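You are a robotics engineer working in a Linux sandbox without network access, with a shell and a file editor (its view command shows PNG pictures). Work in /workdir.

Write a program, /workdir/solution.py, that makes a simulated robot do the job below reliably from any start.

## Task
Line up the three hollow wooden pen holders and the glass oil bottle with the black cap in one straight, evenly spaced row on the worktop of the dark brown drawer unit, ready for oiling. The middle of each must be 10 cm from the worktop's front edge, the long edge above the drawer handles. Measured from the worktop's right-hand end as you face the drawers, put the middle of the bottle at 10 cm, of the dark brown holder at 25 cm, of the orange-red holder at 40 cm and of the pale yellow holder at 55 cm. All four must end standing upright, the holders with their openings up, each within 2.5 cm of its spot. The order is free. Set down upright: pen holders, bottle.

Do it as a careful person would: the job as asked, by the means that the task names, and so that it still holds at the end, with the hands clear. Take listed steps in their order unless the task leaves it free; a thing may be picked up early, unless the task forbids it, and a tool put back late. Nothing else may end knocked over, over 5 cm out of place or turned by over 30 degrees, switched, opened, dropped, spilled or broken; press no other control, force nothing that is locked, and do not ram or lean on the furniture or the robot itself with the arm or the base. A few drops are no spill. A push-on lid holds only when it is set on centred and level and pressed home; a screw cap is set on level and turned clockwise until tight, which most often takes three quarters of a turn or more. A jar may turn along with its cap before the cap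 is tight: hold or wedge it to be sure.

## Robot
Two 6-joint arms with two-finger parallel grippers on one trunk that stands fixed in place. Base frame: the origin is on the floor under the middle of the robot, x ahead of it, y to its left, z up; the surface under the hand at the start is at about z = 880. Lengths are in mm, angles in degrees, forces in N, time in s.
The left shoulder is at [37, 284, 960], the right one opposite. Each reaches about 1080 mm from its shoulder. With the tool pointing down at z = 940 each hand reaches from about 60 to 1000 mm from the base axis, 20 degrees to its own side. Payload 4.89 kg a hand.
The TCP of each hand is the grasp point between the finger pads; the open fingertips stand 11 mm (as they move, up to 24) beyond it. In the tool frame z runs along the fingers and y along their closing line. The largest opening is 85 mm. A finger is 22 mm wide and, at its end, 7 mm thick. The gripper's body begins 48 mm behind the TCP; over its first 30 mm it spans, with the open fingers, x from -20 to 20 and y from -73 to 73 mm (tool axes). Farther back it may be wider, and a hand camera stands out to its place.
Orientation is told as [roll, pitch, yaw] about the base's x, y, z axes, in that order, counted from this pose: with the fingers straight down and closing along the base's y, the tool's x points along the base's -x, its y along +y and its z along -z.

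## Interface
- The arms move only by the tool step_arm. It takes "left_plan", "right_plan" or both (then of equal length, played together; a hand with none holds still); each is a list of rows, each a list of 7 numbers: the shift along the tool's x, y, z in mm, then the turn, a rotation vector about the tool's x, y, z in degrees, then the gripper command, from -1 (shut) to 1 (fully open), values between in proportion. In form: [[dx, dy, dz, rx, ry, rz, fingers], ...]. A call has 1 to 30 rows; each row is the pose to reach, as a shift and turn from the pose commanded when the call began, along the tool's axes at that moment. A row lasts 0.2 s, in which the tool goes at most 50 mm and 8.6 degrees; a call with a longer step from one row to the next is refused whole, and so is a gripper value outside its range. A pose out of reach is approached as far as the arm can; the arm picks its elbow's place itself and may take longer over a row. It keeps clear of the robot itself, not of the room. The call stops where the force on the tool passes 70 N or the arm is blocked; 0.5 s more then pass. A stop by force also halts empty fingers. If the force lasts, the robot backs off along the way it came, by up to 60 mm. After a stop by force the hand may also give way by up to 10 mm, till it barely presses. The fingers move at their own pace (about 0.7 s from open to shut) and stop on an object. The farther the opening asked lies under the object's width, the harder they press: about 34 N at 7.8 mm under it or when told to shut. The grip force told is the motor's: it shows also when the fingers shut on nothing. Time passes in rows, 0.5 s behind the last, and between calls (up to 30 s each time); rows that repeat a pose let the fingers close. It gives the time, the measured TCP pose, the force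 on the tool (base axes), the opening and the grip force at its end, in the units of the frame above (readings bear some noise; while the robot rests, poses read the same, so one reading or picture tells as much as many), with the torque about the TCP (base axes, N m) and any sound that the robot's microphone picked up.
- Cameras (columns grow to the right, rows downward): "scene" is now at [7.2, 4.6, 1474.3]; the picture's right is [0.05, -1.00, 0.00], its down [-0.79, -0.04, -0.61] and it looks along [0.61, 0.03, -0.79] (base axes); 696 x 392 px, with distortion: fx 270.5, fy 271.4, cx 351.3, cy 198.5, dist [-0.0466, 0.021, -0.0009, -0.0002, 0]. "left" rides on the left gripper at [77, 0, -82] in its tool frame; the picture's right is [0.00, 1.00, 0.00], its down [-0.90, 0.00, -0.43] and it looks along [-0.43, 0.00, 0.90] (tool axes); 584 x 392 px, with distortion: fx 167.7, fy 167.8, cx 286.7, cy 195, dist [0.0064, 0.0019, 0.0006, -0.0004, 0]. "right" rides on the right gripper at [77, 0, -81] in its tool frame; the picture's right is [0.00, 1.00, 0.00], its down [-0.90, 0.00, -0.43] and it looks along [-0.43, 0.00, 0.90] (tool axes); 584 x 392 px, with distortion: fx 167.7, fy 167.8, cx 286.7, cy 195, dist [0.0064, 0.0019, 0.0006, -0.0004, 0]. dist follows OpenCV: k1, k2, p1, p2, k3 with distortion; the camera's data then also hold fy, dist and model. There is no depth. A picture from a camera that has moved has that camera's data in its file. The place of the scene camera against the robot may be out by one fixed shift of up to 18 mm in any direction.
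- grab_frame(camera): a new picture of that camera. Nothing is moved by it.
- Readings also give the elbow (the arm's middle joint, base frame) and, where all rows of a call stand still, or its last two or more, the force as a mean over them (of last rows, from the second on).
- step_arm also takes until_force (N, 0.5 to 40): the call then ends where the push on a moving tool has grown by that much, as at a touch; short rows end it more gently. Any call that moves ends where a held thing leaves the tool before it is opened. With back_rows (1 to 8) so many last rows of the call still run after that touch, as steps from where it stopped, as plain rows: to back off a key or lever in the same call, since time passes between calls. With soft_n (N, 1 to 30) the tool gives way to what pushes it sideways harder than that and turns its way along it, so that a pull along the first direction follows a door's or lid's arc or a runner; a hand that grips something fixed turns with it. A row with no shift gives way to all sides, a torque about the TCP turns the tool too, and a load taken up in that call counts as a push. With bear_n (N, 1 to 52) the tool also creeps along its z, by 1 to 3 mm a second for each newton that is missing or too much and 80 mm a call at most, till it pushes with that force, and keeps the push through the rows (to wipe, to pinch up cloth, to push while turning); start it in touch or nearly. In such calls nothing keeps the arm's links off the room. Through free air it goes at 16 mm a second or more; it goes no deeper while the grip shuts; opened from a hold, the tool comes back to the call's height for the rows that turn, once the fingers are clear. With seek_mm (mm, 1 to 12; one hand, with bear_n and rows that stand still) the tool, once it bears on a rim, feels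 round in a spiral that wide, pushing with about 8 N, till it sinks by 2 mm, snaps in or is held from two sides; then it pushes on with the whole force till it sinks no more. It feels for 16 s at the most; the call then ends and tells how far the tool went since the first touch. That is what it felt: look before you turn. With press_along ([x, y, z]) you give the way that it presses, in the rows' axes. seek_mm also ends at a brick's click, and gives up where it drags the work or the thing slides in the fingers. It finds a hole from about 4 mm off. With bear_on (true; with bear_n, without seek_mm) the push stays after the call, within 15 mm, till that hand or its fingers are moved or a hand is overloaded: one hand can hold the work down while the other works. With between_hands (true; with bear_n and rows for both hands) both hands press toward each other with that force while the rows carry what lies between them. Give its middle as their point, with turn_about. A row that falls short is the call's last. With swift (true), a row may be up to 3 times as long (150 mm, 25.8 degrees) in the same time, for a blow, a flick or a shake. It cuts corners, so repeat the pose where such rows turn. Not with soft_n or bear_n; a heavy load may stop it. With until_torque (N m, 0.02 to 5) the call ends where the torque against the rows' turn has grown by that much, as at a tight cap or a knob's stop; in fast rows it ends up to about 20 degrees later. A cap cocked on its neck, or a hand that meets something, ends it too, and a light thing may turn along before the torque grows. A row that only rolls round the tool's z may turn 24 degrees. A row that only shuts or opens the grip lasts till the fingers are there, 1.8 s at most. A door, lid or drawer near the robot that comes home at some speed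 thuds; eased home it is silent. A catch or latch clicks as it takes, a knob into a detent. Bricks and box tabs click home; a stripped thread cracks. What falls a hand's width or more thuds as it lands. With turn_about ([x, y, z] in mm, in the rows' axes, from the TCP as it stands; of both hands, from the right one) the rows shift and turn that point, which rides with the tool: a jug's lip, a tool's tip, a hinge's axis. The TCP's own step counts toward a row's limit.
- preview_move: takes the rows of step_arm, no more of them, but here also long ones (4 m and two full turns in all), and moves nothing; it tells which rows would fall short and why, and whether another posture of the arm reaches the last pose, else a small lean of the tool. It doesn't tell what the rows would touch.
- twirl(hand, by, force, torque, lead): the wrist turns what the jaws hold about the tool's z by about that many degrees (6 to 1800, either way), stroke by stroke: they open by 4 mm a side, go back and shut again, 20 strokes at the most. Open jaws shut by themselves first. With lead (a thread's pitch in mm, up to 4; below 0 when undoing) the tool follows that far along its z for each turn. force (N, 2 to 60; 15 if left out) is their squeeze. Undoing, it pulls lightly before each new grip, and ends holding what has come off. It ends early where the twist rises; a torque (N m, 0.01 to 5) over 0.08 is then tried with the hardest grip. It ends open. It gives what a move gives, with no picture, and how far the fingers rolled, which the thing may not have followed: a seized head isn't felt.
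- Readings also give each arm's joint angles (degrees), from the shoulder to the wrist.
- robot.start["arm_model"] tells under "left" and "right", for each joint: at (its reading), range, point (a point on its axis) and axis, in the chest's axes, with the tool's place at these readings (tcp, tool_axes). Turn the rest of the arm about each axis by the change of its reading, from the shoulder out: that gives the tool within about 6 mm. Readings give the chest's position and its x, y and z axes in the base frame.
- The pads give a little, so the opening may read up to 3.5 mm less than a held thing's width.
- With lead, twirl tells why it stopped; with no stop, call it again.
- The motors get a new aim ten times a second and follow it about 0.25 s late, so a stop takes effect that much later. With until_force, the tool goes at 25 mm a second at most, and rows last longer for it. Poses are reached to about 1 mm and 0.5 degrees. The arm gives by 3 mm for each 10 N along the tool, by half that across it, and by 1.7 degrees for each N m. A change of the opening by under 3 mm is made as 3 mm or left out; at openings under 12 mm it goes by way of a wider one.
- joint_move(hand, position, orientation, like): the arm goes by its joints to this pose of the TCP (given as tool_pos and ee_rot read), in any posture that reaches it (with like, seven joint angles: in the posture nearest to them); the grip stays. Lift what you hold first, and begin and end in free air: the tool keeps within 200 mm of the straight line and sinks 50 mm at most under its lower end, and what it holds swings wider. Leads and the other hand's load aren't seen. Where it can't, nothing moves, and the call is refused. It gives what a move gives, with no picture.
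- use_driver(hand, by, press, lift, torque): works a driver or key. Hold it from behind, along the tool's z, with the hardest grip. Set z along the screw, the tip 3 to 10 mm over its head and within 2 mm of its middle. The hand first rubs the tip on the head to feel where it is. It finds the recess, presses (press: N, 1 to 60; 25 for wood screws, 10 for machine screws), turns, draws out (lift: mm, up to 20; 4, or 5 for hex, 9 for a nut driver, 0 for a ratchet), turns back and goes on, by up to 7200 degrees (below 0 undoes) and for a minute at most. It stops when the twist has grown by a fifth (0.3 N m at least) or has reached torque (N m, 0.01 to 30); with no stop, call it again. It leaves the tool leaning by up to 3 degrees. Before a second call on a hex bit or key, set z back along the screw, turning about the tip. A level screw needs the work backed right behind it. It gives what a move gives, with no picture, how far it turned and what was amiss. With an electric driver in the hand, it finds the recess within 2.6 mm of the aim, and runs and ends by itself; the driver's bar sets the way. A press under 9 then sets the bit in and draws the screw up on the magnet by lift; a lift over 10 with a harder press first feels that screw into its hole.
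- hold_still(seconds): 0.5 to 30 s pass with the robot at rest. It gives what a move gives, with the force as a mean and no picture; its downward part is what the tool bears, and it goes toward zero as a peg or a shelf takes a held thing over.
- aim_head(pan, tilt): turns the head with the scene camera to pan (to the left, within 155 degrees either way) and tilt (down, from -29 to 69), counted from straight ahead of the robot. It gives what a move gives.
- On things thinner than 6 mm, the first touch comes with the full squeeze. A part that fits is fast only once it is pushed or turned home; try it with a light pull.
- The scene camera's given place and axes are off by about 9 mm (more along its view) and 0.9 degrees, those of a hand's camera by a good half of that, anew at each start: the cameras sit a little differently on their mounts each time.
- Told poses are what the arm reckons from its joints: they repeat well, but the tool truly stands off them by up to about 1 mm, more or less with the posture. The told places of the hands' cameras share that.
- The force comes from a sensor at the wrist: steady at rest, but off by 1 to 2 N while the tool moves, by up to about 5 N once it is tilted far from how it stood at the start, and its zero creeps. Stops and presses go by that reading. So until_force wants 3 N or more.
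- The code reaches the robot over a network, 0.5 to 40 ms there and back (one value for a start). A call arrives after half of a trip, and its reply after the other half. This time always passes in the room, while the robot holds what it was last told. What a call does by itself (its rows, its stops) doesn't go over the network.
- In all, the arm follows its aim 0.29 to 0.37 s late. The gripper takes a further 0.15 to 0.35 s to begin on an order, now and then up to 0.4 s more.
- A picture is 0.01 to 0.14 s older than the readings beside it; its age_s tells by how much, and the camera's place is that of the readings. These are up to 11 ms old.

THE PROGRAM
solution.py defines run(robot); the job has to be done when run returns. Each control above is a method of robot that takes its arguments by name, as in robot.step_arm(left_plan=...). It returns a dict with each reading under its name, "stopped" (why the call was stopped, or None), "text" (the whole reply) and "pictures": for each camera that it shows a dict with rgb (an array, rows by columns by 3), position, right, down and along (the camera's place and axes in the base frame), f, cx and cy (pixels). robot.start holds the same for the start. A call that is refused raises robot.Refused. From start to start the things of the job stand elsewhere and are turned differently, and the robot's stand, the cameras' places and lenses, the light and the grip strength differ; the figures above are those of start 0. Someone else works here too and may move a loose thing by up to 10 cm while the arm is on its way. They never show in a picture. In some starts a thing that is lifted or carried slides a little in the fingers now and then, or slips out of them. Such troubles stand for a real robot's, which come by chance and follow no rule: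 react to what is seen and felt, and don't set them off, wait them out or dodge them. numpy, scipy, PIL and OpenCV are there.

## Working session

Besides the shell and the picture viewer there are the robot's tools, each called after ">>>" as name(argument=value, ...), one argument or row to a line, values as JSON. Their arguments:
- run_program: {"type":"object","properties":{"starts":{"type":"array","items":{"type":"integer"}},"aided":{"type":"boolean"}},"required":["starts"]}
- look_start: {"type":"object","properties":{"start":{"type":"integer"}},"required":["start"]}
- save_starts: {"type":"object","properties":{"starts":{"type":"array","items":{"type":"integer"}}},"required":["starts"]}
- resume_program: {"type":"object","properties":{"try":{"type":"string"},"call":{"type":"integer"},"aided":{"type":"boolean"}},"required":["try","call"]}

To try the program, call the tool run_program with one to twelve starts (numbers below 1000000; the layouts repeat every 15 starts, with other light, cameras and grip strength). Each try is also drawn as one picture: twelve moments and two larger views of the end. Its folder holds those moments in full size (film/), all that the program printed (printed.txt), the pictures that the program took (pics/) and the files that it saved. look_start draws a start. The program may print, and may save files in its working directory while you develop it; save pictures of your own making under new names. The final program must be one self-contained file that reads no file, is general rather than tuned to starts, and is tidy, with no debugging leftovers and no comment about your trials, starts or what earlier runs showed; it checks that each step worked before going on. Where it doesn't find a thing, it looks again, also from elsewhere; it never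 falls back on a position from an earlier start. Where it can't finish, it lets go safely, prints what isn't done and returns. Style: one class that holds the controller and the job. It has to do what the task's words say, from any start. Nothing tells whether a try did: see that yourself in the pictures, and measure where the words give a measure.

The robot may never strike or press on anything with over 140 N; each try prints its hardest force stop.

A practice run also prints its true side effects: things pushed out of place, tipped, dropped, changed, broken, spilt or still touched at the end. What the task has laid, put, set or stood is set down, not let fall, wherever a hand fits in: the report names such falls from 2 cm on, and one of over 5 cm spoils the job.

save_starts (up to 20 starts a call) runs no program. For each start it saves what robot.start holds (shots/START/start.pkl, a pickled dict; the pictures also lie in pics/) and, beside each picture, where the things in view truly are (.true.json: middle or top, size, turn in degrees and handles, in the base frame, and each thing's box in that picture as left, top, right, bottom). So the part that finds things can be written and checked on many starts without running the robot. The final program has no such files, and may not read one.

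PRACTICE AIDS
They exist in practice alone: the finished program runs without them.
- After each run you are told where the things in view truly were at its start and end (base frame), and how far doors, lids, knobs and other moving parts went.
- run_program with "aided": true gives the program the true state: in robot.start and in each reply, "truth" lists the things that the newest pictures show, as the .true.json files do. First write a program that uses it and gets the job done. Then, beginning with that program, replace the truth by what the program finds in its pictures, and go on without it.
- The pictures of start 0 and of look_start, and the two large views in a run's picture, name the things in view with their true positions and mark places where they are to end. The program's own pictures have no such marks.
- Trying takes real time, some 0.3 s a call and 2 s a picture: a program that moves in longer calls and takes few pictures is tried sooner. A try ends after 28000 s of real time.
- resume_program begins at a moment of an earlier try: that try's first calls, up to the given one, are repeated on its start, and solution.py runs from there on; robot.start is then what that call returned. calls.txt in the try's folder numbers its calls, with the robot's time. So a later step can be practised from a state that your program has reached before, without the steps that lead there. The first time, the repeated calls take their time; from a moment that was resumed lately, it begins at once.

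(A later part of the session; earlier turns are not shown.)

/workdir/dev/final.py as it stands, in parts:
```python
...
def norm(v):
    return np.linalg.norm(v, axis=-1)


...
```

>>> run_program(
  starts=[210,211,212,213,214,215,216,217,218,219,220,221],
)

```text
start 210: the program ran to its end; ended at 211 s after 135 calls; force stops 0; side effects: none; picture: runs/010_start210/film.png
truly, at the start (base frame, mm): finished maple pen holder middle [769.0, 54.0, 931.0], turned 135.0 degrees; far drawer unit worktop top [846.0, 74.0, 880.0], turned -135.0 degrees; finished cherry pen holder middle [564.0, -137.0, 931.0], turned 135.0 degrees; finished walnut pen holder middle [882.0, 153.0, 931.0], turned 135.0 degrees; bottle of finishing oil middle [843.0, -151.0, 959.0], turned 62.0 degrees; lid middle [843.0, -151.0, 1033.0], turned 62.0 degrees
truly, at the end (base frame, mm): finished maple pen holder middle [750.0, 239.0, 931.0], turned 150.0 degrees; far drawer unit worktop top [846.0, 74.0, 880.0], turned -135.0 degrees; finished cherry pen holder middle [643.0, 135.0, 931.0], turned 148.0 degrees; finished walnut pen holder middle [538.0, 29.0, 931.0], turned 127.0 degrees; bottle of finishing oil middle [433.0, -78.0, 959.0], turned 85.0 degrees; lid middle [433.0, -78.0, 1033.0], turned 85.0 degrees
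truly, parts that move: top far drawer unit drawer slides from 0 (shut) to 445 (open) mm: 0 at the start, 0 to 0 on the way, 0 at the end; second far drawer unit drawer slides from 0 (shut) to 445 (open) mm: 0 at the start, 0 to 0 on the way, 0 at the end
The pale yellow holder has slipped; it will be taken anew.
Done: the oil bottle stands 2 mm from its spot.
Done: the dark brown holder stands 1 mm from its spot.
Done: the orange-red holder stands 2 mm from its spot.
Done: the pale yellow holder stands 1 mm from its spot.

start 211: the program ran to its end; ended at 190 s after 118 calls; force stops 0; side effects: none; picture: runs/010_start211/film.png
truly, at the start (base frame, mm): finished maple pen holder middle [792.0, -14.0, 931.0], turned 135.0 degrees; far drawer unit worktop top [846.0, 74.0, 880.0], turned -135.0 degrees; finished cherry pen holder middle [587.0, -205.0, 931.0], turned 135.0 degrees; finished walnut pen holder middle [905.0, 85.0, 931.0], turned 135.0 degrees; bottle of finishing oil middle [822.0, -212.0, 959.0], turned 178.0 degrees; lid middle [822.0, -212.0, 1033.0], turned 178.0 degrees
truly, at the end (base frame, mm): finished maple pen holder middle [752.0, 240.0, 931.0], turned 139.0 degrees; far drawer unit worktop top [846.0, 74.0, 880.0], turned -135.0 degrees; finished cherry pen holder middle [646.0, 134.0, 931.0], turned 144.0 degrees; finished walnut pen holder middle [539.0, 28.0, 931.0], turned 84.0 degrees; bottle of finishing oil middle [433.0, -76.0, 959.0], turned -170.0 degrees; lid middle [433.0, -76.0, 1033.0], turned -170.0 degrees
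truly, parts that move: top far drawer unit drawer slides from 0 (shut) to 445 (open) mm: 0 at the start, 0 to 0 on the way, 0 at the end; second far drawer unit drawer slides from 0 (shut) to 445 (open) mm: 0 at the start, 0 to 0 on the way, 0 at the end
Done: the oil bottle stands 1 mm from its spot.
Done: the dark brown holder stands 1 mm from its spot.
Done: the orange-red holder stands 3 mm from its spot.
Done: the pale yellow holder stands 2 mm from its spot.

start 212: the program ran to its end; ended at 193 s after 127 calls; force stops 0; side effects: none; picture: runs/010_start212/film.png
truly, at the start (base frame, mm): finished maple pen holder middle [691.0, 87.0, 931.0], turned 135.0 degrees; far drawer unit worktop top [810.0, 109.0, 880.0], turned -135.0 degrees; finished cherry pen holder middle [486.0, -104.0, 931.0], turned 135.0 degrees; finished walnut pen holder middle [804.0, 186.0, 931.0], turned 135.0 degrees; bottle of finishing oil middle [547.0, -226.0, 959.0], turned 171.0 degrees; lid middle [547.0, -226.0, 1033.0], turned 171.0 degrees; top far drawer unit drawer middle [763.0, 156.0, 752.0], slid to 0.0 (shut 0.0, open 445.0)
truly, at the end (base frame, mm): finished maple pen holder middle [716.0, 276.0, 931.0], turned 133.0 degrees; far drawer unit worktop top [810.0, 109.0, 880.0], turned -135.0 degrees; finished cherry pen holder middle [609.0, 170.0, 931.0], turned 145.0 degrees; finished walnut pen holder middle [503.0, 63.0, 931.0], turned 71.0 degrees; bottle of finishing oil middle [399.0, -42.0, 959.0], turned -177.0 degrees; lid middle [399.0, -42.0, 1033.0], turned -177.0 degrees
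truly, parts that move: top far drawer unit drawer slides from 0 (shut) to 445 (open) mm: 0 at the start, 0 to 0 on the way, 0 at the end; second far drawer unit drawer slides from 0 (shut) to 445 (open) mm: 0 at the start, 0 to 0 on the way, 0 at the end
The dark brown holder has slipped; it will be taken anew.
Done: the oil bottle stands 1 mm from its spot.
Done: the dark brown holder stands 2 mm from its spot.
Done: the orange-red holder stands 1 mm from its spot.
Done: the pale yellow holder stands 1 mm from its spot.

start 213: the program ran to its end; ended at 180 s after 112 calls; force stops 0; side effects: none; picture: runs/010_start213/film.png
truly, at the start (base frame, mm): finished maple pen holder middle [754.0, 110.0, 931.0], turned 135.0 degrees; finished cherry pen holder middle [549.0, -81.0, 931.0], turned 135.0 degrees; finished walnut pen holder middle [868.0, 209.0, 931.0], turned 135.0 degrees; bottle of finishing oil middle [676.0, -185.0, 959.0], turned 179.0 degrees; lid middle [676.0, -185.0, 1033.0], turned 179.0 degrees
truly, at the end (base frame, mm): finished maple pen holder middle [715.0, 273.0, 931.0], turned 146.0 degrees; far drawer unit worktop top [810.0, 109.0, 880.0], turned -135.0 degrees; finished cherry pen holder middle [609.0, 168.0, 931.0], turned 148.0 degrees; finished walnut pen holder middle [502.0, 63.0, 931.0], turned 110.0 degrees; bottle of finishing oil middle [396.0, -44.0, 959.0], turned -168.0 degrees; lid middle [396.0, -44.0, 1033.0], turned -168.0 degrees
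truly, parts that move: top far drawer unit drawer slides from 0 (shut) to 445 (open) mm: 0 at the start, 0 to 0 on the way, 0 at the end; second far drawer unit drawer slides from 0 (shut) to 445 (open) mm: 0 at the start, 0 to 0 on the way, 0 at the end
Done: the oil bottle stands 4 mm from its spot.
Done: the dark brown holder stands 3 mm from its spot.
Done: the orange-red holder stands 2 mm from its spot.
Done: the pale yellow holder stands 3 mm from its spot.

start 214: the program ran to its end; ended at 189 s after 121 calls; force stops 0; side effects: none; picture: runs/010_start214/film.png
truly, at the start (base frame, mm): finished maple pen holder middle [850.0, -1.0, 931.0], turned 135.0 degrees; far drawer unit worktop top [881.0, 109.0, 880.0], turned -135.0 degrees; finished cherry pen holder middle [645.0, -192.0, 931.0], turned 135.0 degrees; finished walnut pen holder middle [963.0, 98.0, 931.0], turned 135.0 degrees; bottle of finishing oil middle [690.0, -335.0, 959.0], turned 58.0 degrees; lid middle [690.0, -335.0, 1033.0], turned 58.0 degrees
truly, at the end (base frame, mm): finished maple pen holder middle [787.0, 277.0, 931.0], turned 136.0 degrees; far drawer unit worktop top [881.0, 109.0, 880.0], turned -135.0 degrees; finished cherry pen holder middle [680.0, 169.0, 931.0], turned 141.0 degrees; finished walnut pen holder middle [575.0, 64.0, 931.0], turned 75.0 degrees; bottle of finishing oil middle [470.0, -42.0, 959.0], turned 63.0 degrees
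truly, parts that move: top far drawer unit drawer slides from 0 (shut) to 445 (open) mm: 0 at the start, 0 to 0 on the way, 0 at the end; second far drawer unit drawer slides from 0 (shut) to 445 (open) mm: 0 at the start, 0 to 0 on the way, 0 at the end
Done: the oil bottle stands 1 mm from its spot.
Done: the dark brown holder stands 2 mm from its spot.
Done: the orange-red holder stands 2 mm from its spot.
Done: the pale yellow holder stands 0 mm from its spot.

start 215: the program ran to its end; ended at 195 s after 122 calls; force stops 0; side effects: none; picture: runs/010_start215/film.png
truly, at the start (base frame, mm): finished maple pen holder middle [782.0, -4.0, 931.0], turned 135.0 degrees; far drawer unit worktop top [846.0, 74.0, 880.0], turned -135.0 degrees; finished cherry pen holder middle [577.0, -195.0, 931.0], turned 135.0 degrees; finished walnut pen holder middle [895.0, 95.0, 931.0], turned 135.0 degrees; bottle of finishing oil middle [750.0, -129.0, 959.0], turned 146.0 degrees; lid middle [750.0, -129.0, 1033.0], turned 146.0 degrees
truly, at the end (base frame, mm): finished maple pen holder middle [752.0, 242.0, 931.0], turned 124.0 degrees; far drawer unit worktop top [846.0, 74.0, 880.0], turned -135.0 degrees; finished cherry pen holder middle [646.0, 136.0, 931.0], turned 170.0 degrees; finished walnut pen holder middle [541.0, 25.0, 931.0], turned 78.0 degrees; bottle of finishing oil middle [434.0, -78.0, 959.0], turned 151.0 degrees; lid middle [434.0, -78.0, 1033.0], turned 151.0 degrees
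truly, parts that move: top far drawer unit drawer slides from 0 (shut) to 445 (open) mm: 0 at the start, 0 to 0 on the way, 0 at the end; second far drawer unit drawer slides from 0 (shut) to 445 (open) mm: 0 at the start, 0 to 0 on the way, 0 at the end
Done: the oil bottle stands 2 mm from its spot.
Done: the dark brown holder stands 4 mm from its spot.
Done: the orange-red holder stands 2 mm from its spot.
Done: the pale yellow holder stands 1 mm from its spot.

start 216: the program ran to its end; ended at 172 s after 112 calls; force stops 0; side effects: none; picture: runs/010_start216/film.png
truly, at the start (base frame, mm): finished maple pen holder middle [770.0, 125.0, 931.0], turned 135.0 degrees; far drawer unit worktop top [810.0, 109.0, 880.0], turned -135.0 degrees; finished cherry pen holder middle [565.0, -66.0, 931.0], turned 135.0 degrees; finished walnut pen holder middle [883.0, 224.0, 931.0], turned 135.0 degrees; bottle of finishing oil middle [607.0, -168.0, 959.0], turned -144.0 degrees; lid middle [607.0, -168.0, 1033.0], turned -144.0 degrees
truly, at the end (base frame, mm): finished maple pen holder middle [715.0, 275.0, 931.0], turned 143.0 degrees; far drawer unit worktop top [810.0, 109.0, 880.0], turned -135.0 degrees; finished cherry pen holder middle [609.0, 171.0, 931.0], turned 150.0 degrees; finished walnut pen holder middle [503.0, 64.0, 931.0], turned 80.0 degrees; bottle of finishing oil middle [396.0, -44.0, 959.0], turned -135.0 degrees; lid middle [396.0, -44.0, 1033.0], turned -135.0 degrees
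truly, parts that move: top far drawer unit drawer slides from 0 (shut) to 445 (open) mm: 0 at the start, 0 to 0 on the way, 0 at the end; second far drawer unit drawer slides from 0 (shut) to 445 (open) mm: 0 at the start, 0 to 0 on the way, 0 at the end
Done: the oil bottle stands 4 mm from its spot.
Done: the dark brown holder stands 1 mm from its spot.
Done: the orange-red holder stands 1 mm from its spot.
Done: the pale yellow holder stands 2 mm from its spot.

start 217: the program ran to its end; ended at 184 s after 116 calls; force stops 0; side effects: none; picture: runs/010_start217/film.png
truly, at the start (base frame, mm): finished maple pen holder middle [820.0, 28.0, 931.0], turned 135.0 degrees; far drawer unit worktop top [881.0, 109.0, 880.0], turned -135.0 degrees; finished cherry pen holder middle [615.0, -163.0, 931.0], turned 135.0 degrees; finished walnut pen holder middle [933.0, 127.0, 931.0], turned 135.0 degrees; bottle of finishing oil middle [762.0, -235.0, 959.0], turned -156.0 degrees; lid middle [762.0, -235.0, 1033.0], turned -156.0 degrees
truly, at the end (base frame, mm): finished maple pen holder middle [786.0, 276.0, 931.0], turned 142.0 degrees; far drawer unit worktop top [881.0, 109.0, 880.0], turned -135.0 degrees; finished cherry pen holder middle [679.0, 170.0, 931.0], turned 155.0 degrees; finished walnut pen holder middle [574.0, 63.0, 931.0], turned 99.0 degrees; bottle of finishing oil middle [469.0, -43.0, 959.0], turned -142.0 degrees; lid middle [469.0, -43.0, 1033.0], turned -142.0 degrees
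truly, parts that move: top far drawer unit drawer slides from 0 (shut) to 445 (open) mm: 0 at the start, 0 to 0 on the way, 0 at the end; second far drawer unit drawer slides from 0 (shut) to 445 (open) mm: 0 at the start, 0 to 0 on the way, 0 at the end
Done: the oil bottle stands 2 mm from its spot.
Done: the dark brown holder stands 1 mm from its spot.
Done: the orange-red holder stands 0 mm from its spot.
Done: the pale yellow holder stands 2 mm from its spot.

start 218: the program ran to its end; ended at 194 s after 127 calls; force stops 0; side effects: none; picture: runs/010_start218/film.png
truly, at the start (base frame, mm): finished maple pen holder middle [841.0, 55.0, 931.0], turned 135.0 degrees; finished cherry pen holder middle [636.0, -136.0, 931.0], turned 135.0 degrees; finished walnut pen holder middle [955.0, 154.0, 931.0], turned 135.0 degrees; bottle of finishing oil middle [762.0, -234.0, 959.0], turned 117.0 degrees; lid middle [762.0, -234.0, 1033.0], turned 117.0 degrees
truly, at the end (base frame, mm): finished maple pen holder middle [821.0, 239.0, 931.0], turned 153.0 degrees; far drawer unit worktop top [916.0, 74.0, 880.0], turned -135.0 degrees; finished cherry pen holder middle [714.0, 134.0, 931.0], turned 143.0 degrees; finished walnut pen holder middle [607.0, 27.0, 931.0], turned 85.0 degrees; bottle of finishing oil middle [500.0, -79.0, 959.0], turned 125.0 degrees; lid middle [500.0, -79.0, 1033.0], turned 125.0 degrees
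truly, parts that move: top far drawer unit drawer slides from 0 (shut) to 445 (open) mm: 0 at the start, 0 to 0 on the way, 0 at the end; second far drawer unit drawer slides from 0 (shut) to 445 (open) mm: 0 at the start, 0 to 0 on the way, 0 at the end
The orange-red holder has slipped; it will be taken anew.
Done: the oil bottle stands 2 mm from its spot.
Done: the dark brown holder stands 1 mm from its spot.
Done: the orange-red holder stands 2 mm from its spot.
Done: the pale yellow holder stands 3 mm from its spot.

start 219: the program ran to its end; ended at 176 s after 109 calls; force stops 0; side effects: none; picture: runs/010_start219/film.png
truly, at the start (base frame, mm): finished maple pen holder middle [726.0, 11.0, 931.0], turned 135.0 degrees; far drawer unit worktop top [846.0, 74.0, 880.0], turned -135.0 degrees; finished cherry pen holder middle [521.0, -180.0, 931.0], turned 135.0 degrees; finished walnut pen holder middle [839.0, 110.0, 931.0], turned 135.0 degrees; bottle of finishing oil middle [677.0, -175.0, 959.0], turned -88.0 degrees; lid middle [677.0, -175.0, 1033.0], turned -88.0 degrees
truly, at the end (base frame, mm): finished maple pen holder middle [751.0, 242.0, 931.0], turned 140.0 degrees; far drawer unit worktop top [846.0, 74.0, 880.0], turned -135.0 degrees; finished cherry pen holder middle [646.0, 135.0, 931.0], turned 154.0 degrees; finished walnut pen holder middle [539.0, 29.0, 931.0], turned 131.0 degrees; bottle of finishing oil middle [433.0, -79.0, 959.0], turned -82.0 degrees; lid middle [433.0, -79.0, 1033.0], turned -82.0 degrees
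truly, parts that move: top far drawer unit drawer slides from 0 (shut) to 445 (open) mm: 0 at the start, 0 to 0 on the way, 0 at the end; second far drawer unit drawer slides from 0 (shut) to 445 (open) mm: 0 at the start, 0 to 0 on the way, 0 at the end
Done: the oil bottle stands 3 mm from its spot.
Done: the dark brown holder stands 1 mm from its spot.
Done: the orange-red holder stands 3 mm from its spot.
Done: the pale yellow holder stands 3 mm from its spot.

start 220: the program ran to its end; ended at 214 s after 139 calls; force stops 0; side effects: none; picture: runs/010_start220/film.png
truly, at the start (base frame, mm): finished maple pen holder middle [827.0, 111.0, 931.0], turned 135.0 degrees; finished cherry pen holder middle [622.0, -80.0, 931.0], turned 135.0 degrees; finished walnut pen holder middle [940.0, 210.0, 931.0], turned 135.0 degrees; bottle of finishing oil middle [817.0, -157.0, 959.0], turned 36.0 degrees
truly, at the end (base frame, mm): finished maple pen holder middle [785.0, 275.0, 931.0], turned 147.0 degrees; far drawer unit worktop top [881.0, 109.0, 880.0], turned -135.0 degrees; finished cherry pen holder middle [679.0, 170.0, 931.0], turned 144.0 degrees; finished walnut pen holder middle [573.0, 64.0, 931.0], turned 102.0 degrees; bottle of finishing oil middle [470.0, -43.0, 959.0], turned 45.0 degrees
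truly, parts that move: top far drawer unit drawer slides from 0 (shut) to 445 (open) mm: 0 at the start, 0 to 0 on the way, 0 at the end; second far drawer unit drawer slides from 0 (shut) to 445 (open) mm: 0 at the start, 0 to 0 on the way, 0 at the end
The orange-red holder has slipped; it will be taken anew.
Done: the oil bottle stands 2 mm from its spot.
Done: the dark brown holder stands 4 mm from its spot.
Done: the orange-red holder stands 2 mm from its spot.
Done: the pale yellow holder stands 2 mm from its spot.

start 221: the program ran to its end; ended at 182 s after 112 calls; force stops 0; side effects: none; picture: runs/010_start221/film.png
truly, at the start (base frame, mm): finished maple pen holder middle [727.0, 82.0, 931.0], turned 135.0 degrees; far drawer unit worktop top [846.0, 144.0, 880.0], turned -135.0 degrees; finished cherry pen holder middle [522.0, -109.0, 931.0], turned 135.0 degrees; finished walnut pen holder middle [840.0, 181.0, 931.0], turned 135.0 degrees; bottle of finishing oil middle [822.0, -98.0, 959.0], turned -131.0 degrees; lid middle [822.0, -98.0, 1033.0], turned -131.0 degrees
truly, at the end (base frame, mm): finished maple pen holder middle [750.0, 310.0, 931.0], turned 135.0 degrees; far drawer unit worktop top [846.0, 144.0, 880.0], turned -135.0 degrees; finished cherry pen holder middle [643.0, 206.0, 931.0], turned 150.0 degrees; finished walnut pen holder middle [537.0, 99.0, 931.0], turned 131.0 degrees; bottle of finishing oil middle [432.0, -7.0, 959.0], turned -146.0 degrees
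truly, parts that move: top far drawer unit drawer slides from 0 (shut) to 445 (open) mm: 0 at the start, 0 to 0 on the way, 0 at the end; second far drawer unit drawer slides from 0 (shut) to 445 (open) mm: 0 at the start, 0 to 0 on the way, 0 at the end
Done: the oil bottle stands 2 mm from its spot.
Done: the dark brown holder stands 3 mm from its spot.
Done: the orange-red holder stands 0 mm from its spot.
Done: the pale yellow holder stands 2 mm from its spot.
```

```bash
cd /workdir; ls runs/010_start210 runs/010_start210/film; cat runs/010_start210/printed.txt; cat > dev/measure.py <<'EOF'
import sys, numpy as np
U=np.array([1,1])/2**.5; V=np.array([1,-1])/2**.5
# rows: start, worktop centre, bottle, walnut, cherry, maple (true end positions as told by run_program)
for line in sys.stdin:
    v=[float(x) for x in line.split()]
    if not v: continue
    c=np.array(v[1:3]); P=np.reshape(v[3:],(4,2))
    corner=c-500*U-290*V      # visible slab outline, 1000 x 580
    loc=np.c_[(P-corner)@U,(P-corner)@V]
    words=np.array([[100,100],[250,100],[400,100],[550,100]])
    marks=words+[0,10]
    print(int(v[0]),loc.round(0).astype(int).tolist(),'max off words %.1f'%np.linalg.norm(loc-words,axis=1).max(),'max off markers %.1f'%np.linalg.norm(loc-marks,axis=1).max())
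EOF
python3 dev/measure.py <<'EOF'
210 846 74 433 -78 538 29 643 135 750 239
211 846 74 433 -76 539 28 646 134 752 240
212 810 109 399 -42 503 63 609 170 716 276
213 810 109 396 -44 502 63 609 168 715 273
214 881 109 470 -42 575 64 680 169 787 277
215 846 74 434 -78 541 25 646 136 752 242
216 810 109 396 -44 503 64 609 171 715 275
217 881 109 469 -43 574 63 679 170 786 276
218 916 74 500 -79 607 27 714 134 821 239
219 846 74 433 -79 539 29 646 135 751 242
220 881 109 470 -43 573 64 679 170 785 275
221 846 144 432 -7 537 99 643 206 750 310
EOF
```

```text
runs/010_start210:
calls.txt
film
film.png
pics
printed.txt
solution.py

runs/010_start210/film:
00_0s.png
01_9s.png
02_38s.png
03_59s.png
04_71s.png
05_90s.png
06_114s.png
07_132s.png
08_151s.png
09_177s.png
10_193s.png
11_211s.png
The pale yellow holder has slipped; it will be taken anew.
Done: the oil bottle stands 2 mm from its spot.
Done: the dark brown holder stands 1 mm from its spot.
Done: the orange-red holder stands 2 mm from its spot.
Done: the pale yellow holder stands 1 mm from its spot.
210 [[100, 105], [250, 104], [400, 103], [549, 105]] max off words 5.6 max off markers 6.7
211 [[102, 104], [250, 105], [401, 106], [551, 106]] max off words 6.2 max off markers 6.3
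212 [[103, 106], [250, 105], [401, 105], [552, 105]] max off words 6.7 max off markers 5.4
213 [[99, 105], [250, 105], [400, 106], [549, 107]] max off words 7.0 max off markers 5.3
214 [[103, 106], [252, 105], [400, 105], [552, 105]] max off words 6.7 max off markers 5.8
215 [[101, 106], [250, 109], [402, 105], [552, 105]] max off words 9.0 max off markers 5.8
216 [[99, 105], [251, 105], [402, 104], [550, 105]] max off words 5.5 max off markers 6.2
217 [[101, 106], [250, 105], [400, 104], [551, 105]] max off words 6.3 max off markers 6.0
218 [[98, 104], [248, 105], [400, 105], [549, 106]] max off words 6.2 max off markers 6.4
219 [[100, 106], [251, 105], [402, 105], [552, 104]] max off words 6.2 max off markers 6.2
220 [[102, 107], [250, 104], [400, 104], [549, 105]] max off words 7.1 max off markers 6.0
221 [[100, 104], [250, 103], [400, 103], [549, 105]] max off words 4.8 max off markers 7.4
```

View /workdir/runs/010_start218/film.png

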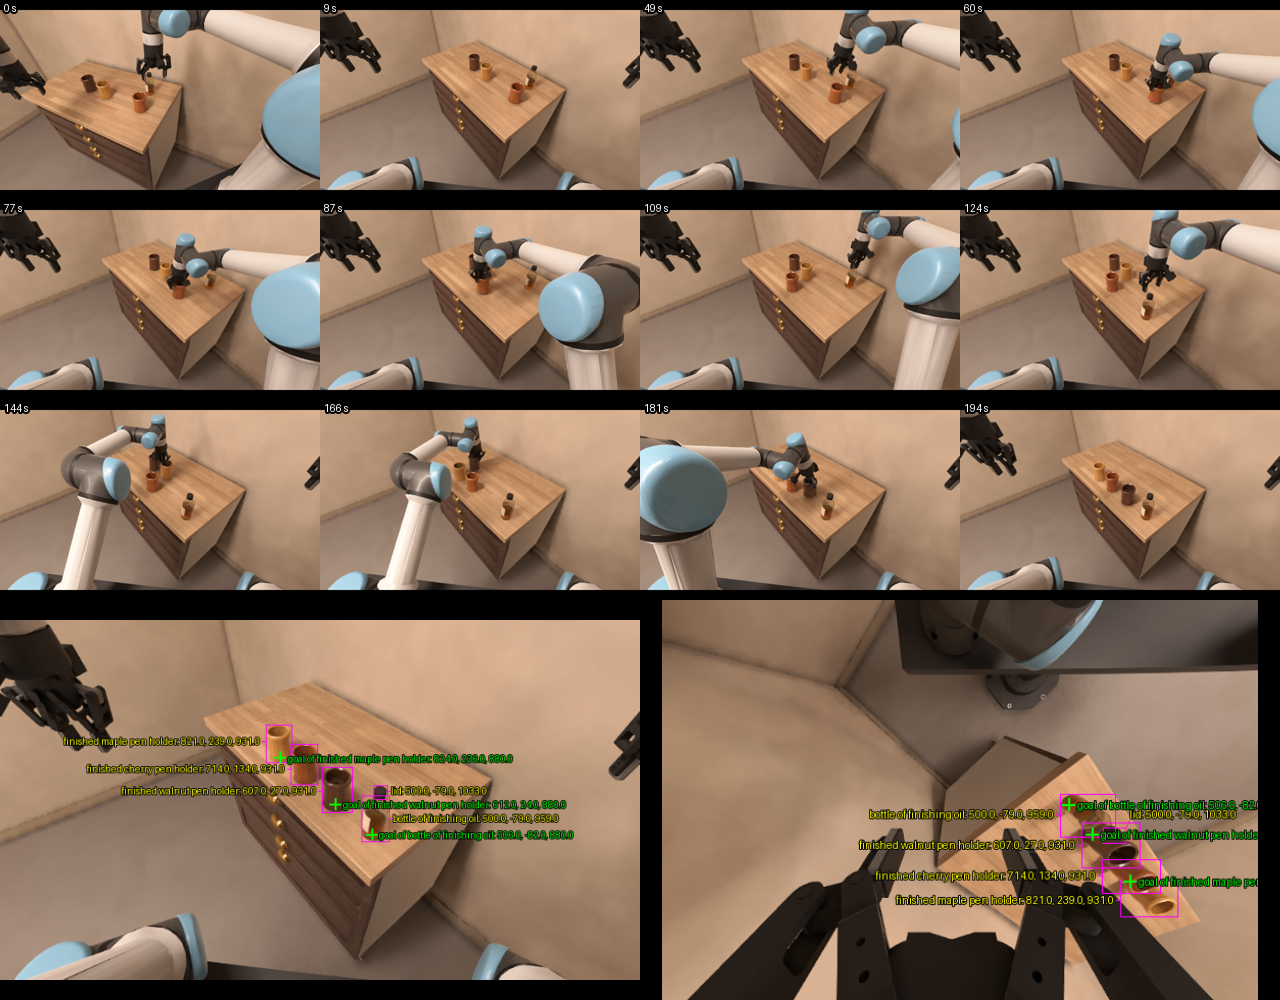

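>>> run_program(
  starts=[222,223,224,40212,51733,62849,73001,84517,95008,106334,217760,328895],
)

```text
start 222: the program ran to its end; ended at 173 s after 112 calls; force stops 0; side effects: none; picture: runs/011_start222/film.png
truly, at the start (base frame, mm): finished maple pen holder middle [691.0, 87.0, 931.0], turned 135.0 degrees; far drawer unit worktop top [810.0, 109.0, 880.0], turned -135.0 degrees; finished cherry pen holder middle [486.0, -104.0, 931.0], turned 135.0 degrees; finished walnut pen holder middle [804.0, 186.0, 931.0], turned 135.0 degrees; bottle of finishing oil middle [616.0, -202.0, 959.0], turned -48.0 degrees; lid middle [616.0, -202.0, 1033.0], turned -48.0 degrees; top far drawer unit drawer middle [763.0, 156.0, 752.0], slid to 0.0 (shut 0.0, open 445.0)
truly, at the end (base frame, mm): finished maple pen holder middle [712.0, 272.0, 931.0], turned 121.0 degrees; far drawer unit worktop top [810.0, 109.0, 880.0], turned -135.0 degrees; finished cherry pen holder middle [607.0, 167.0, 931.0], turned 146.0 degrees; finished walnut pen holder middle [500.0, 59.0, 931.0], turned 69.0 degrees; bottle of finishing oil middle [396.0, -47.0, 959.0], turned -35.0 degrees; lid middle [396.0, -47.0, 1033.0], turned -35.0 degrees
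truly, parts that move: top far drawer unit drawer slides from 0 (shut) to 445 (open) mm: 0 at the start, 0 to 0 on the way, 0 at the end; second far drawer unit drawer slides from 0 (shut) to 445 (open) mm: 0 at the start, 0 to 0 on the way, 0 at the end
Done: the oil bottle stands 5 mm from its spot.
Done: the dark brown holder stands 4 mm from its spot.
Done: the orange-red holder stands 1 mm from its spot.
Done: the pale yellow holder stands 3 mm from its spot.

start 223: the program ran to its end; ended at 175 s after 112 calls; force stops 0; side effects: none; picture: runs/011_start223/film.png
truly, at the start (base frame, mm): finished maple pen holder middle [735.0, 90.0, 931.0], turned 135.0 degrees; far drawer unit worktop top [810.0, 109.0, 880.0], turned -135.0 degrees; finished cherry pen holder middle [530.0, -101.0, 931.0], turned 135.0 degrees; finished walnut pen holder middle [848.0, 189.0, 931.0], turned 135.0 degrees; bottle of finishing oil middle [687.0, -56.0, 959.0], turned 91.0 degrees; lid middle [687.0, -56.0, 1033.0], turned 91.0 degrees
truly, at the end (base frame, mm): finished maple pen holder middle [717.0, 276.0, 931.0], turned 133.0 degrees; far drawer unit worktop top [810.0, 109.0, 880.0], turned -135.0 degrees; finished cherry pen holder middle [609.0, 170.0, 931.0], turned 148.0 degrees; finished walnut pen holder middle [503.0, 63.0, 931.0], turned 96.0 degrees; bottle of finishing oil middle [398.0, -40.0, 959.0], turned 94.0 degrees; lid middle [398.0, -40.0, 1033.0], turned 94.0 degrees
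truly, parts that move: top far drawer unit drawer slides from 0 (shut) to 445 (open) mm: 0 at the start, 0 to 0 on the way, 0 at the end; second far drawer unit drawer slides from 0 (shut) to 445 (open) mm: 0 at the start, 0 to 0 on the way, 0 at the end
Done: the oil bottle stands 1 mm from its spot.
Done: the dark brown holder stands 3 mm from its spot.
Done: the orange-red holder stands 1 mm from its spot.
Done: the pale yellow holder stands 1 mm from its spot.

start 224: the program ran to its end; ended at 189 s after 121 calls; force stops 0; side effects: none; picture: runs/011_start224/film.png
truly, at the start (base frame, mm): finished maple pen holder middle [776.0, 2.0, 931.0], turned 135.0 degrees; far drawer unit worktop top [846.0, 74.0, 880.0], turned -135.0 degrees; finished cherry pen holder middle [571.0, -189.0, 931.0], turned 135.0 degrees; finished walnut pen holder middle [889.0, 101.0, 931.0], turned 135.0 degrees; bottle of finishing oil middle [923.0, -164.0, 959.0], turned -40.0 degrees
truly, at the end (base frame, mm): finished maple pen holder middle [751.0, 240.0, 931.0], turned 137.0 degrees; far drawer unit worktop top [846.0, 74.0, 880.0], turned -135.0 degrees; finished cherry pen holder middle [645.0, 132.0, 931.0], turned 155.0 degrees; finished walnut pen holder middle [538.0, 28.0, 931.0], turned 116.0 degrees; bottle of finishing oil middle [431.0, -77.0, 959.0], turned -43.0 degrees; lid middle [431.0, -77.0, 1033.0], turned -43.0 degrees
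truly, parts that move: top far drawer unit drawer slides from 0 (shut) to 445 (open) mm: 0 at the start, 0 to 0 on the way, 0 at the end; second far drawer unit drawer slides from 0 (shut) to 445 (open) mm: 0 at the start, 0 to 0 on the way, 0 at the end
Done: the oil bottle stands 3 mm from its spot.
Done: the dark brown holder stands 2 mm from its spot.
Done: the orange-red holder stands 1 mm from its spot.
Done: the pale yellow holder stands 0 mm from its spot.

start 40212: the program ran to its end; ended at 192 s after 127 calls; force stops 0; side effects: none; picture: runs/011_start40212/film.png
truly, at the start (base frame, mm): finished maple pen holder middle [691.0, 87.0, 931.0], turned 135.0 degrees; far drawer unit worktop top [810.0, 109.0, 880.0], turned -135.0 degrees; finished cherry pen holder middle [486.0, -104.0, 931.0], turned 135.0 degrees; finished walnut pen holder middle [804.0, 186.0, 931.0], turned 135.0 degrees; bottle of finishing oil middle [616.0, -202.0, 959.0], turned -48.0 degrees; lid middle [616.0, -202.0, 1033.0], turned -48.0 degrees
truly, at the end (base frame, mm): finished maple pen holder middle [715.0, 273.0, 931.0], turned 132.0 degrees; far drawer unit worktop top [810.0, 109.0, 880.0], turned -135.0 degrees; finished cherry pen holder middle [608.0, 169.0, 931.0], turned 146.0 degrees; finished walnut pen holder middle [504.0, 61.0, 931.0], turned 78.0 degrees; bottle of finishing oil middle [397.0, -45.0, 959.0], turned -36.0 degrees; lid middle [397.0, -45.0, 1033.0], turned -36.0 degrees
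truly, parts that move: top far drawer unit drawer slides from 0 (shut) to 445 (open) mm: 0 at the start, 0 to 0 on the way, 0 at the end; second far drawer unit drawer slides from 0 (shut) to 445 (open) mm: 0 at the start, 0 to 0 on the way, 0 at the end
The dark brown holder has slipped; it will be taken anew.
Done: the oil bottle stands 5 mm from its spot.
Done: the dark brown holder stands 3 mm from its spot.
Done: the orange-red holder stands 1 mm from its spot.
Done: the pale yellow holder stands 3 mm from its spot.

start 51733: the program ran to its end; ended at 178 s after 112 calls; force stops 0; side effects: none; picture: runs/011_start51733/film.png
truly, at the start (base frame, mm): finished maple pen holder middle [735.0, 90.0, 931.0], turned 135.0 degrees; far drawer unit worktop top [810.0, 109.0, 880.0], turned -135.0 degrees; finished cherry pen holder middle [530.0, -101.0, 931.0], turned 135.0 degrees; finished walnut pen holder middle [848.0, 189.0, 931.0], turned 135.0 degrees; bottle of finishing oil middle [687.0, -56.0, 959.0], turned 91.0 degrees; lid middle [687.0, -56.0, 1033.0], turned 91.0 degrees; top far drawer unit drawer middle [763.0, 156.0, 752.0], slid to 0.0 (shut 0.0, open 445.0)
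truly, at the end (base frame, mm): finished maple pen holder middle [716.0, 274.0, 931.0], turned 131.0 degrees; far drawer unit worktop top [810.0, 109.0, 880.0], turned -135.0 degrees; finished cherry pen holder middle [610.0, 169.0, 931.0], turned 150.0 degrees; finished walnut pen holder middle [503.0, 63.0, 931.0], turned 96.0 degrees; bottle of finishing oil middle [397.0, -44.0, 959.0], turned 95.0 degrees; lid middle [397.0, -44.0, 1033.0], turned 95.0 degrees
truly, parts that move: top far drawer unit drawer slides from 0 (shut) to 445 (open) mm: 0 at the start, 0 to 0 on the way, 0 at the end; second far drawer unit drawer slides from 0 (shut) to 445 (open) mm: 0 at the start, 0 to 0 on the way, 0 at the end
Done: the oil bottle stands 4 mm from its spot.
Done: the dark brown holder stands 2 mm from its spot.
Done: the orange-red holder stands 1 mm from its spot.
Done: the pale yellow holder stands 2 mm from its spot.

start 62849: the program ran to its end; ended at 187 s after 121 calls; force stops 0; side effects: none; picture: runs/011_start62849/film.png
truly, at the start (base frame, mm): finished maple pen holder middle [776.0, 2.0, 931.0], turned 135.0 degrees; far drawer unit worktop top [846.0, 74.0, 880.0], turned -135.0 degrees; finished cherry pen holder middle [571.0, -189.0, 931.0], turned 135.0 degrees; finished walnut pen holder middle [889.0, 101.0, 931.0], turned 135.0 degrees; bottle of finishing oil middle [923.0, -164.0, 959.0], turned -40.0 degrees; lid middle [923.0, -164.0, 1033.0], turned -40.0 degrees
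truly, at the end (base frame, mm): finished maple pen holder middle [751.0, 242.0, 931.0], turned 122.0 degrees; far drawer unit worktop top [846.0, 74.0, 880.0], turned -135.0 degrees; finished cherry pen holder middle [644.0, 133.0, 931.0], turned 156.0 degrees; finished walnut pen holder middle [538.0, 29.0, 931.0], turned 132.0 degrees; bottle of finishing oil middle [432.0, -75.0, 959.0], turned -43.0 degrees; lid middle [432.0, -75.0, 1033.0], turned -43.0 degrees
truly, parts that move: top far drawer unit drawer slides from 0 (shut) to 445 (open) mm: 0 at the start, 0 to 0 on the way, 0 at the end; second far drawer unit drawer slides from 0 (shut) to 445 (open) mm: 0 at the start, 0 to 0 on the way, 0 at the end
Done: the oil bottle stands 1 mm from its spot.
Done: the dark brown holder stands 1 mm from its spot.
Done: the orange-red holder stands 2 mm from its spot.
Done: the pale yellow holder stands 3 mm from its spot.

start 73001: the program ran to its end; ended at 191 s after 121 calls; force stops 0; side effects: none; picture: runs/011_start73001/film.png
truly, at the start (base frame, mm): finished maple pen holder middle [727.0, 82.0, 931.0], turned 135.0 degrees; finished cherry pen holder middle [522.0, -109.0, 931.0], turned 135.0 degrees; finished walnut pen holder middle [840.0, 181.0, 931.0], turned 135.0 degrees; bottle of finishing oil middle [822.0, -98.0, 959.0], turned -131.0 degrees; lid middle [822.0, -98.0, 1033.0], turned -131.0 degrees; top far drawer unit drawer middle [798.0, 192.0, 752.0], slid to 0.0 (shut 0.0, open 445.0)
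truly, at the end (base frame, mm): finished maple pen holder middle [752.0, 311.0, 931.0], turned 142.0 degrees; far drawer unit worktop top [846.0, 144.0, 880.0], turned -135.0 degrees; finished cherry pen holder middle [646.0, 203.0, 931.0], turned 150.0 degrees; finished walnut pen holder middle [539.0, 98.0, 931.0], turned 128.0 degrees; bottle of finishing oil middle [433.0, -6.0, 959.0], turned -146.0 degrees
truly, parts that move: top far drawer unit drawer slides from 0 (shut) to 445 (open) mm: 0 at the start, 0 to 0 on the way, 0 at the end; second far drawer unit drawer slides from 0 (shut) to 445 (open) mm: 0 at the start, 0 to 0 on the way, 0 at the end
Done: the oil bottle stands 1 mm from its spot.
Done: the dark brown holder stands 0 mm from its spot.
Done: the orange-red holder stands 3 mm from its spot.
Done: the pale yellow holder stands 2 mm from its spot.

start 84517: the program ran to its end; ended at 188 s after 119 calls; force stops 0; side effects: none; picture: runs/011_start84517/film.png
truly, at the start (base frame, mm): finished maple pen holder middle [820.0, 28.0, 931.0], turned 135.0 degrees; far drawer unit worktop top [881.0, 109.0, 880.0], turned -135.0 degrees; finished cherry pen holder middle [615.0, -163.0, 931.0], turned 135.0 degrees; finished walnut pen holder middle [933.0, 127.0, 931.0], turned 135.0 degrees; bottle of finishing oil middle [762.0, -235.0, 959.0], turned -156.0 degrees; lid middle [762.0, -235.0, 1033.0], turned -156.0 degrees
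truly, at the end (base frame, mm): finished maple pen holder middle [787.0, 277.0, 931.0], turned 136.0 degrees; far drawer unit worktop top [881.0, 109.0, 880.0], turned -135.0 degrees; finished cherry pen holder middle [686.0, 171.0, 931.0], turned 132.0 degrees; finished walnut pen holder middle [577.0, 62.0, 931.0], turned 98.0 degrees; bottle of finishing oil middle [470.0, -42.0, 959.0], turned -142.0 degrees
truly, parts that move: top far drawer unit drawer slides from 0 (shut) to 445 (open) mm: 0 at the start, 0 to 0 on the way, 0 at the end; second far drawer unit drawer slides from 0 (shut) to 445 (open) mm: 0 at the start, 0 to 0 on the way, 0 at the end
Done: the oil bottle stands 1 mm from its spot.
Done: the dark brown holder stands 3 mm from its spot.
Done: the orange-red holder stands 5 mm from its spot.
Done: the pale yellow holder stands 1 mm from its spot.

start 95008: the program ran to its end; ended at 183 s after 119 calls; force stops 0; side effects: none; picture: runs/011_start95008/film.png
truly, at the start (base frame, mm): finished maple pen holder middle [735.0, 90.0, 931.0], turned 135.0 degrees; far drawer unit worktop top [810.0, 109.0, 880.0], turned -135.0 degrees; finished cherry pen holder middle [530.0, -101.0, 931.0], turned 135.0 degrees; finished walnut pen holder middle [848.0, 189.0, 931.0], turned 135.0 degrees; bottle of finishing oil middle [687.0, -56.0, 959.0], turned 91.0 degrees; lid middle [687.0, -56.0, 1033.0], turned 91.0 degrees
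truly, at the end (base frame, mm): finished maple pen holder middle [714.0, 274.0, 931.0], turned 130.0 degrees; far drawer unit worktop top [810.0, 109.0, 880.0], turned -135.0 degrees; finished cherry pen holder middle [608.0, 170.0, 931.0], turned 150.0 degrees; finished walnut pen holder middle [501.0, 63.0, 931.0], turned 94.0 degrees; bottle of finishing oil middle [396.0, -43.0, 959.0], turned 95.0 degrees; lid middle [396.0, -43.0, 1033.0], turned 95.0 degrees
truly, parts that move: top far drawer unit drawer slides from 0 (shut) to 445 (open) mm: 0 at the start, 0 to 0 on the way, 0 at the end; second far drawer unit drawer slides from 0 (shut) to 445 (open) mm: 0 at the start, 0 to 0 on the way, 0 at the end
Done: the oil bottle stands 3 mm from its spot.
Done: the dark brown holder stands 2 mm from its spot.
Done: the orange-red holder stands 2 mm from its spot.
Done: the pale yellow holder stands 2 mm from its spot.

start 106334: the program ran to its end; ended at 199 s after 127 calls; force stops 0; side effects: none; picture: runs/011_start106334/film.png
truly, at the start (base frame, mm): finished maple pen holder middle [776.0, 2.0, 931.0], turned 135.0 degrees; far drawer unit worktop top [846.0, 74.0, 880.0], turned -135.0 degrees; finished cherry pen holder middle [571.0, -189.0, 931.0], turned 135.0 degrees; finished walnut pen holder middle [889.0, 101.0, 931.0], turned 135.0 degrees; bottle of finishing oil middle [923.0, -164.0, 959.0], turned -40.0 degrees; lid middle [923.0, -164.0, 1033.0], turned -40.0 degrees; top far drawer unit drawer middle [798.0, 121.0, 752.0], slid to 0.0 (shut 0.0, open 445.0)
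truly, at the end (base frame, mm): finished maple pen holder middle [751.0, 240.0, 931.0], turned 139.0 degrees; far drawer unit worktop top [846.0, 74.0, 880.0], turned -135.0 degrees; finished cherry pen holder middle [643.0, 135.0, 931.0], turned 118.0 degrees; finished walnut pen holder middle [537.0, 28.0, 931.0], turned 130.0 degrees; bottle of finishing oil middle [432.0, -79.0, 959.0], turned -43.0 degrees; lid middle [432.0, -79.0, 1033.0], turned -43.0 degrees
truly, parts that move: top far drawer unit drawer slides from 0 (shut) to 445 (open) mm: 0 at the start, 0 to 0 on the way, 0 at the end; second far drawer unit drawer slides from 0 (shut) to 445 (open) mm: 0 at the start, 0 to 0 on the way, 0 at the end
Done: the oil bottle stands 3 mm from its spot.
Done: the dark brown holder stands 2 mm from its spot.
Done: the orange-red holder stands 1 mm from its spot.
Done: the pale yellow holder stands 1 mm from its spot.

start 217760: the program ran to its end; ended at 184 s after 115 calls; force stops 0; side effects: none; picture: runs/011_start217760/film.png
truly, at the start (base frame, mm): finished maple pen holder middle [782.0, -4.0, 931.0], turned 135.0 degrees; far drawer unit worktop top [846.0, 74.0, 880.0], turned -135.0 degrees; finished cherry pen holder middle [577.0, -195.0, 931.0], turned 135.0 degrees; finished walnut pen holder middle [895.0, 95.0, 931.0], turned 135.0 degrees; bottle of finishing oil middle [750.0, -129.0, 959.0], turned 146.0 degrees; lid middle [750.0, -129.0, 1033.0], turned 146.0 degrees
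truly, at the end (base frame, mm): finished maple pen holder middle [752.0, 241.0, 931.0], turned 123.0 degrees; far drawer unit worktop top [846.0, 74.0, 880.0], turned -135.0 degrees; finished cherry pen holder middle [646.0, 134.0, 931.0], turned 140.0 degrees; finished walnut pen holder middle [537.0, 30.0, 931.0], turned 86.0 degrees; bottle of finishing oil middle [431.0, -78.0, 959.0], turned 151.0 degrees; lid middle [431.0, -78.0, 1033.0], turned 151.0 degrees
truly, parts that move: top far drawer unit drawer slides from 0 (shut) to 445 (open) mm: 0 at the start, 0 to 0 on the way, 0 at the end; second far drawer unit drawer slides from 0 (shut) to 445 (open) mm: 0 at the start, 0 to 0 on the way, 0 at the end
Done: the oil bottle stands 3 mm from its spot.
Done: the dark brown holder stands 3 mm from its spot.
Done: the orange-red holder stands 2 mm from its spot.
Done: the pale yellow holder stands 1 mm from its spot.

start 328895: the program ran to its end; ended at 182 s after 115 calls; force stops 0; side effects: none; picture: runs/011_start328895/film.png
truly, at the start (base frame, mm): finished maple pen holder middle [782.0, -4.0, 931.0], turned 135.0 degrees; far drawer unit worktop top [846.0, 74.0, 880.0], turned -135.0 degrees; finished cherry pen holder middle [577.0, -195.0, 931.0], turned 135.0 degrees; finished walnut pen holder middle [895.0, 95.0, 931.0], turned 135.0 degrees; bottle of finishing oil middle [750.0, -129.0, 959.0], turned 146.0 degrees; lid middle [750.0, -129.0, 1033.0], turned 146.0 degrees
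truly, at the end (base frame, mm): finished maple pen holder middle [753.0, 241.0, 931.0], turned 123.0 degrees; far drawer unit worktop top [846.0, 74.0, 880.0], turned -135.0 degrees; finished cherry pen holder middle [644.0, 135.0, 931.0], turned 141.0 degrees; finished walnut pen holder middle [539.0, 29.0, 931.0], turned 85.0 degrees; bottle of finishing oil middle [434.0, -80.0, 959.0], turned 151.0 degrees; lid middle [434.0, -80.0, 1033.0], turned 151.0 degrees
truly, parts that move: top far drawer unit drawer slides from 0 (shut) to 445 (open) mm: 0 at the start, 0 to 0 on the way, 0 at the end; second far drawer unit drawer slides from 0 (shut) to 445 (open) mm: 0 at the start, 0 to 0 on the way, 0 at the end
Done: the oil bottle stands 3 mm from its spot.
Done: the dark brown holder stands 1 mm from its spot.
Done: the orange-red holder stands 0 mm from its spot.
Done: the pale yellow holder stands 2 mm from its spot.
```

```bash
cd /workdir; python3 dev/measure.py <<'EOF'
222 810 109 396 -47 500 59 607 167 712 272
223 810 109 398 -40 503 63 609 170 717 276
224 846 74 431 -77 538 28 645 132 751 240
40212 810 109 397 -45 504 61 608 169 715 273
51733 810 109 397 -44 503 63 610 169 716 274
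62849 846 74 432 -75 538 29 644 133 751 242
73001 846 144 433 -6 539 98 646 203 752 311
84517 881 109 470 -42 577 62 686 171 787 277
95008 810 109 396 -43 501 63 608 170 714 274
106334 846 74 432 -79 537 28 643 135 751 240
217760 846 74 431 -78 537 30 646 134 752 241
328895 846 74 434 -80 539 29 644 135 753 241
EOF
cmp solution.py dev/final.py && cmp solution.py runs/011_start222/solution.py && echo same; grep -c slipped runs/01[01]_start*/printed.txt | grep -v ':0'; head -5 runs/011_start106334/calls.txt; grep -n '#' solution.py
```

```text
222 [[97, 108], [245, 106], [397, 105], [546, 105]] max off words 8.2 max off markers 6.1
223 [[103, 104], [250, 105], [401, 105], [552, 106]] max off words 6.6 max off markers 6.8
224 [[100, 103], [250, 105], [399, 107], [550, 105]] max off words 6.9 max off markers 6.7
40212 [[99, 107], [250, 108], [400, 105], [549, 107]] max off words 7.6 max off markers 5.3
51733 [[100, 106], [250, 105], [401, 106], [550, 107]] max off words 6.9 max off markers 4.6
62849 [[102, 103], [250, 104], [399, 105], [552, 104]] max off words 5.6 max off markers 7.6
73001 [[102, 104], [250, 105], [400, 107], [552, 105]] max off words 6.9 max off markers 6.3
84517 [[103, 106], [252, 108], [406, 108], [552, 105]] max off words 10.2 max off markers 6.2
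95008 [[100, 105], [249, 104], [400, 104], [549, 105]] max off words 5.6 max off markers 6.1
106334 [[99, 105], [249, 104], [400, 103], [550, 105]] max off words 5.5 max off markers 6.7
217760 [[99, 104], [250, 103], [401, 106], [552, 105]] max off words 6.2 max off markers 7.4
328895 [[100, 108], [251, 105], [400, 104], [552, 106]] max off words 7.6 max off markers 6.0
same
runs/010_start210/printed.txt:1
runs/010_start212/printed.txt:1
runs/010_start218/printed.txt:1
runs/010_start220/printed.txt:1
runs/011_start40212/printed.txt:1
1 3.3 s step_arm
2 6.7 s step_arm
3 7.8 s aim_head
4 7.8 s grab_frame
5 9.9 s aim_head
19:# The job
26:STRAY = 130  # how far from its last place a thing is looked for before it counts as missing
27:UNCHECKED = 20  # the doubt of a place that is yet to be confirmed by a picture
29:# The worktop and the things
31:FRONT_MARGIN = 5  # the slab overhangs the drawers; distances from the front count from this far inside its outline
32:SIZES = {"bottle": (30, 161), **dict.fromkeys(HOLDERS, (41, 102))}  # radius, height
37:# Logarithms against the worktop's colour: red/green, green/blue, the gain of each in shade, darkest and brightest red
49:# The robot
57:# Places for a hand's camera: along, back, height, turn from the way the arm reaches, tilt
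63:Plan = namedtuple("Plan", "hand name route pick drop tilt wall cost")  # pick and drop are headings
130:        self.holding = None  # the plan under which a hand is shut on a thing
132:        self.failures = []  # plans whose hold did not work
133:        self.set_aside = []  # things moved out of the way; they go to their spots last
137:        self.things = {}  # name: where it was last seen
138:        self.doubt = dict.fromkeys(SPOTS, np.inf)  # how far off that may be; infinite for a missing thing
140:    # ---------------------------------------------------------------- the arm's shape
219:    # ---------------------------------------------------------------- moving
282:    # ---------------------------------------------------------------- pictures
298:        rgb[..., 0] = np.where(red > 250, np.clip(green**2 / (blue + 1), red, 400), red)  # clipped red is extrapolated
318:    # ---------------------------------------------------------------- the worktop
361:            where[..., 2] = (eye[axis] - far) * outward > 0  # where a side shows, its lower edge is the outline
411:    # ---------------------------------------------------------------- the things
533:    # ---------------------------------------------------------------- planning
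653:    # ---------------------------------------------------------------- the job
```

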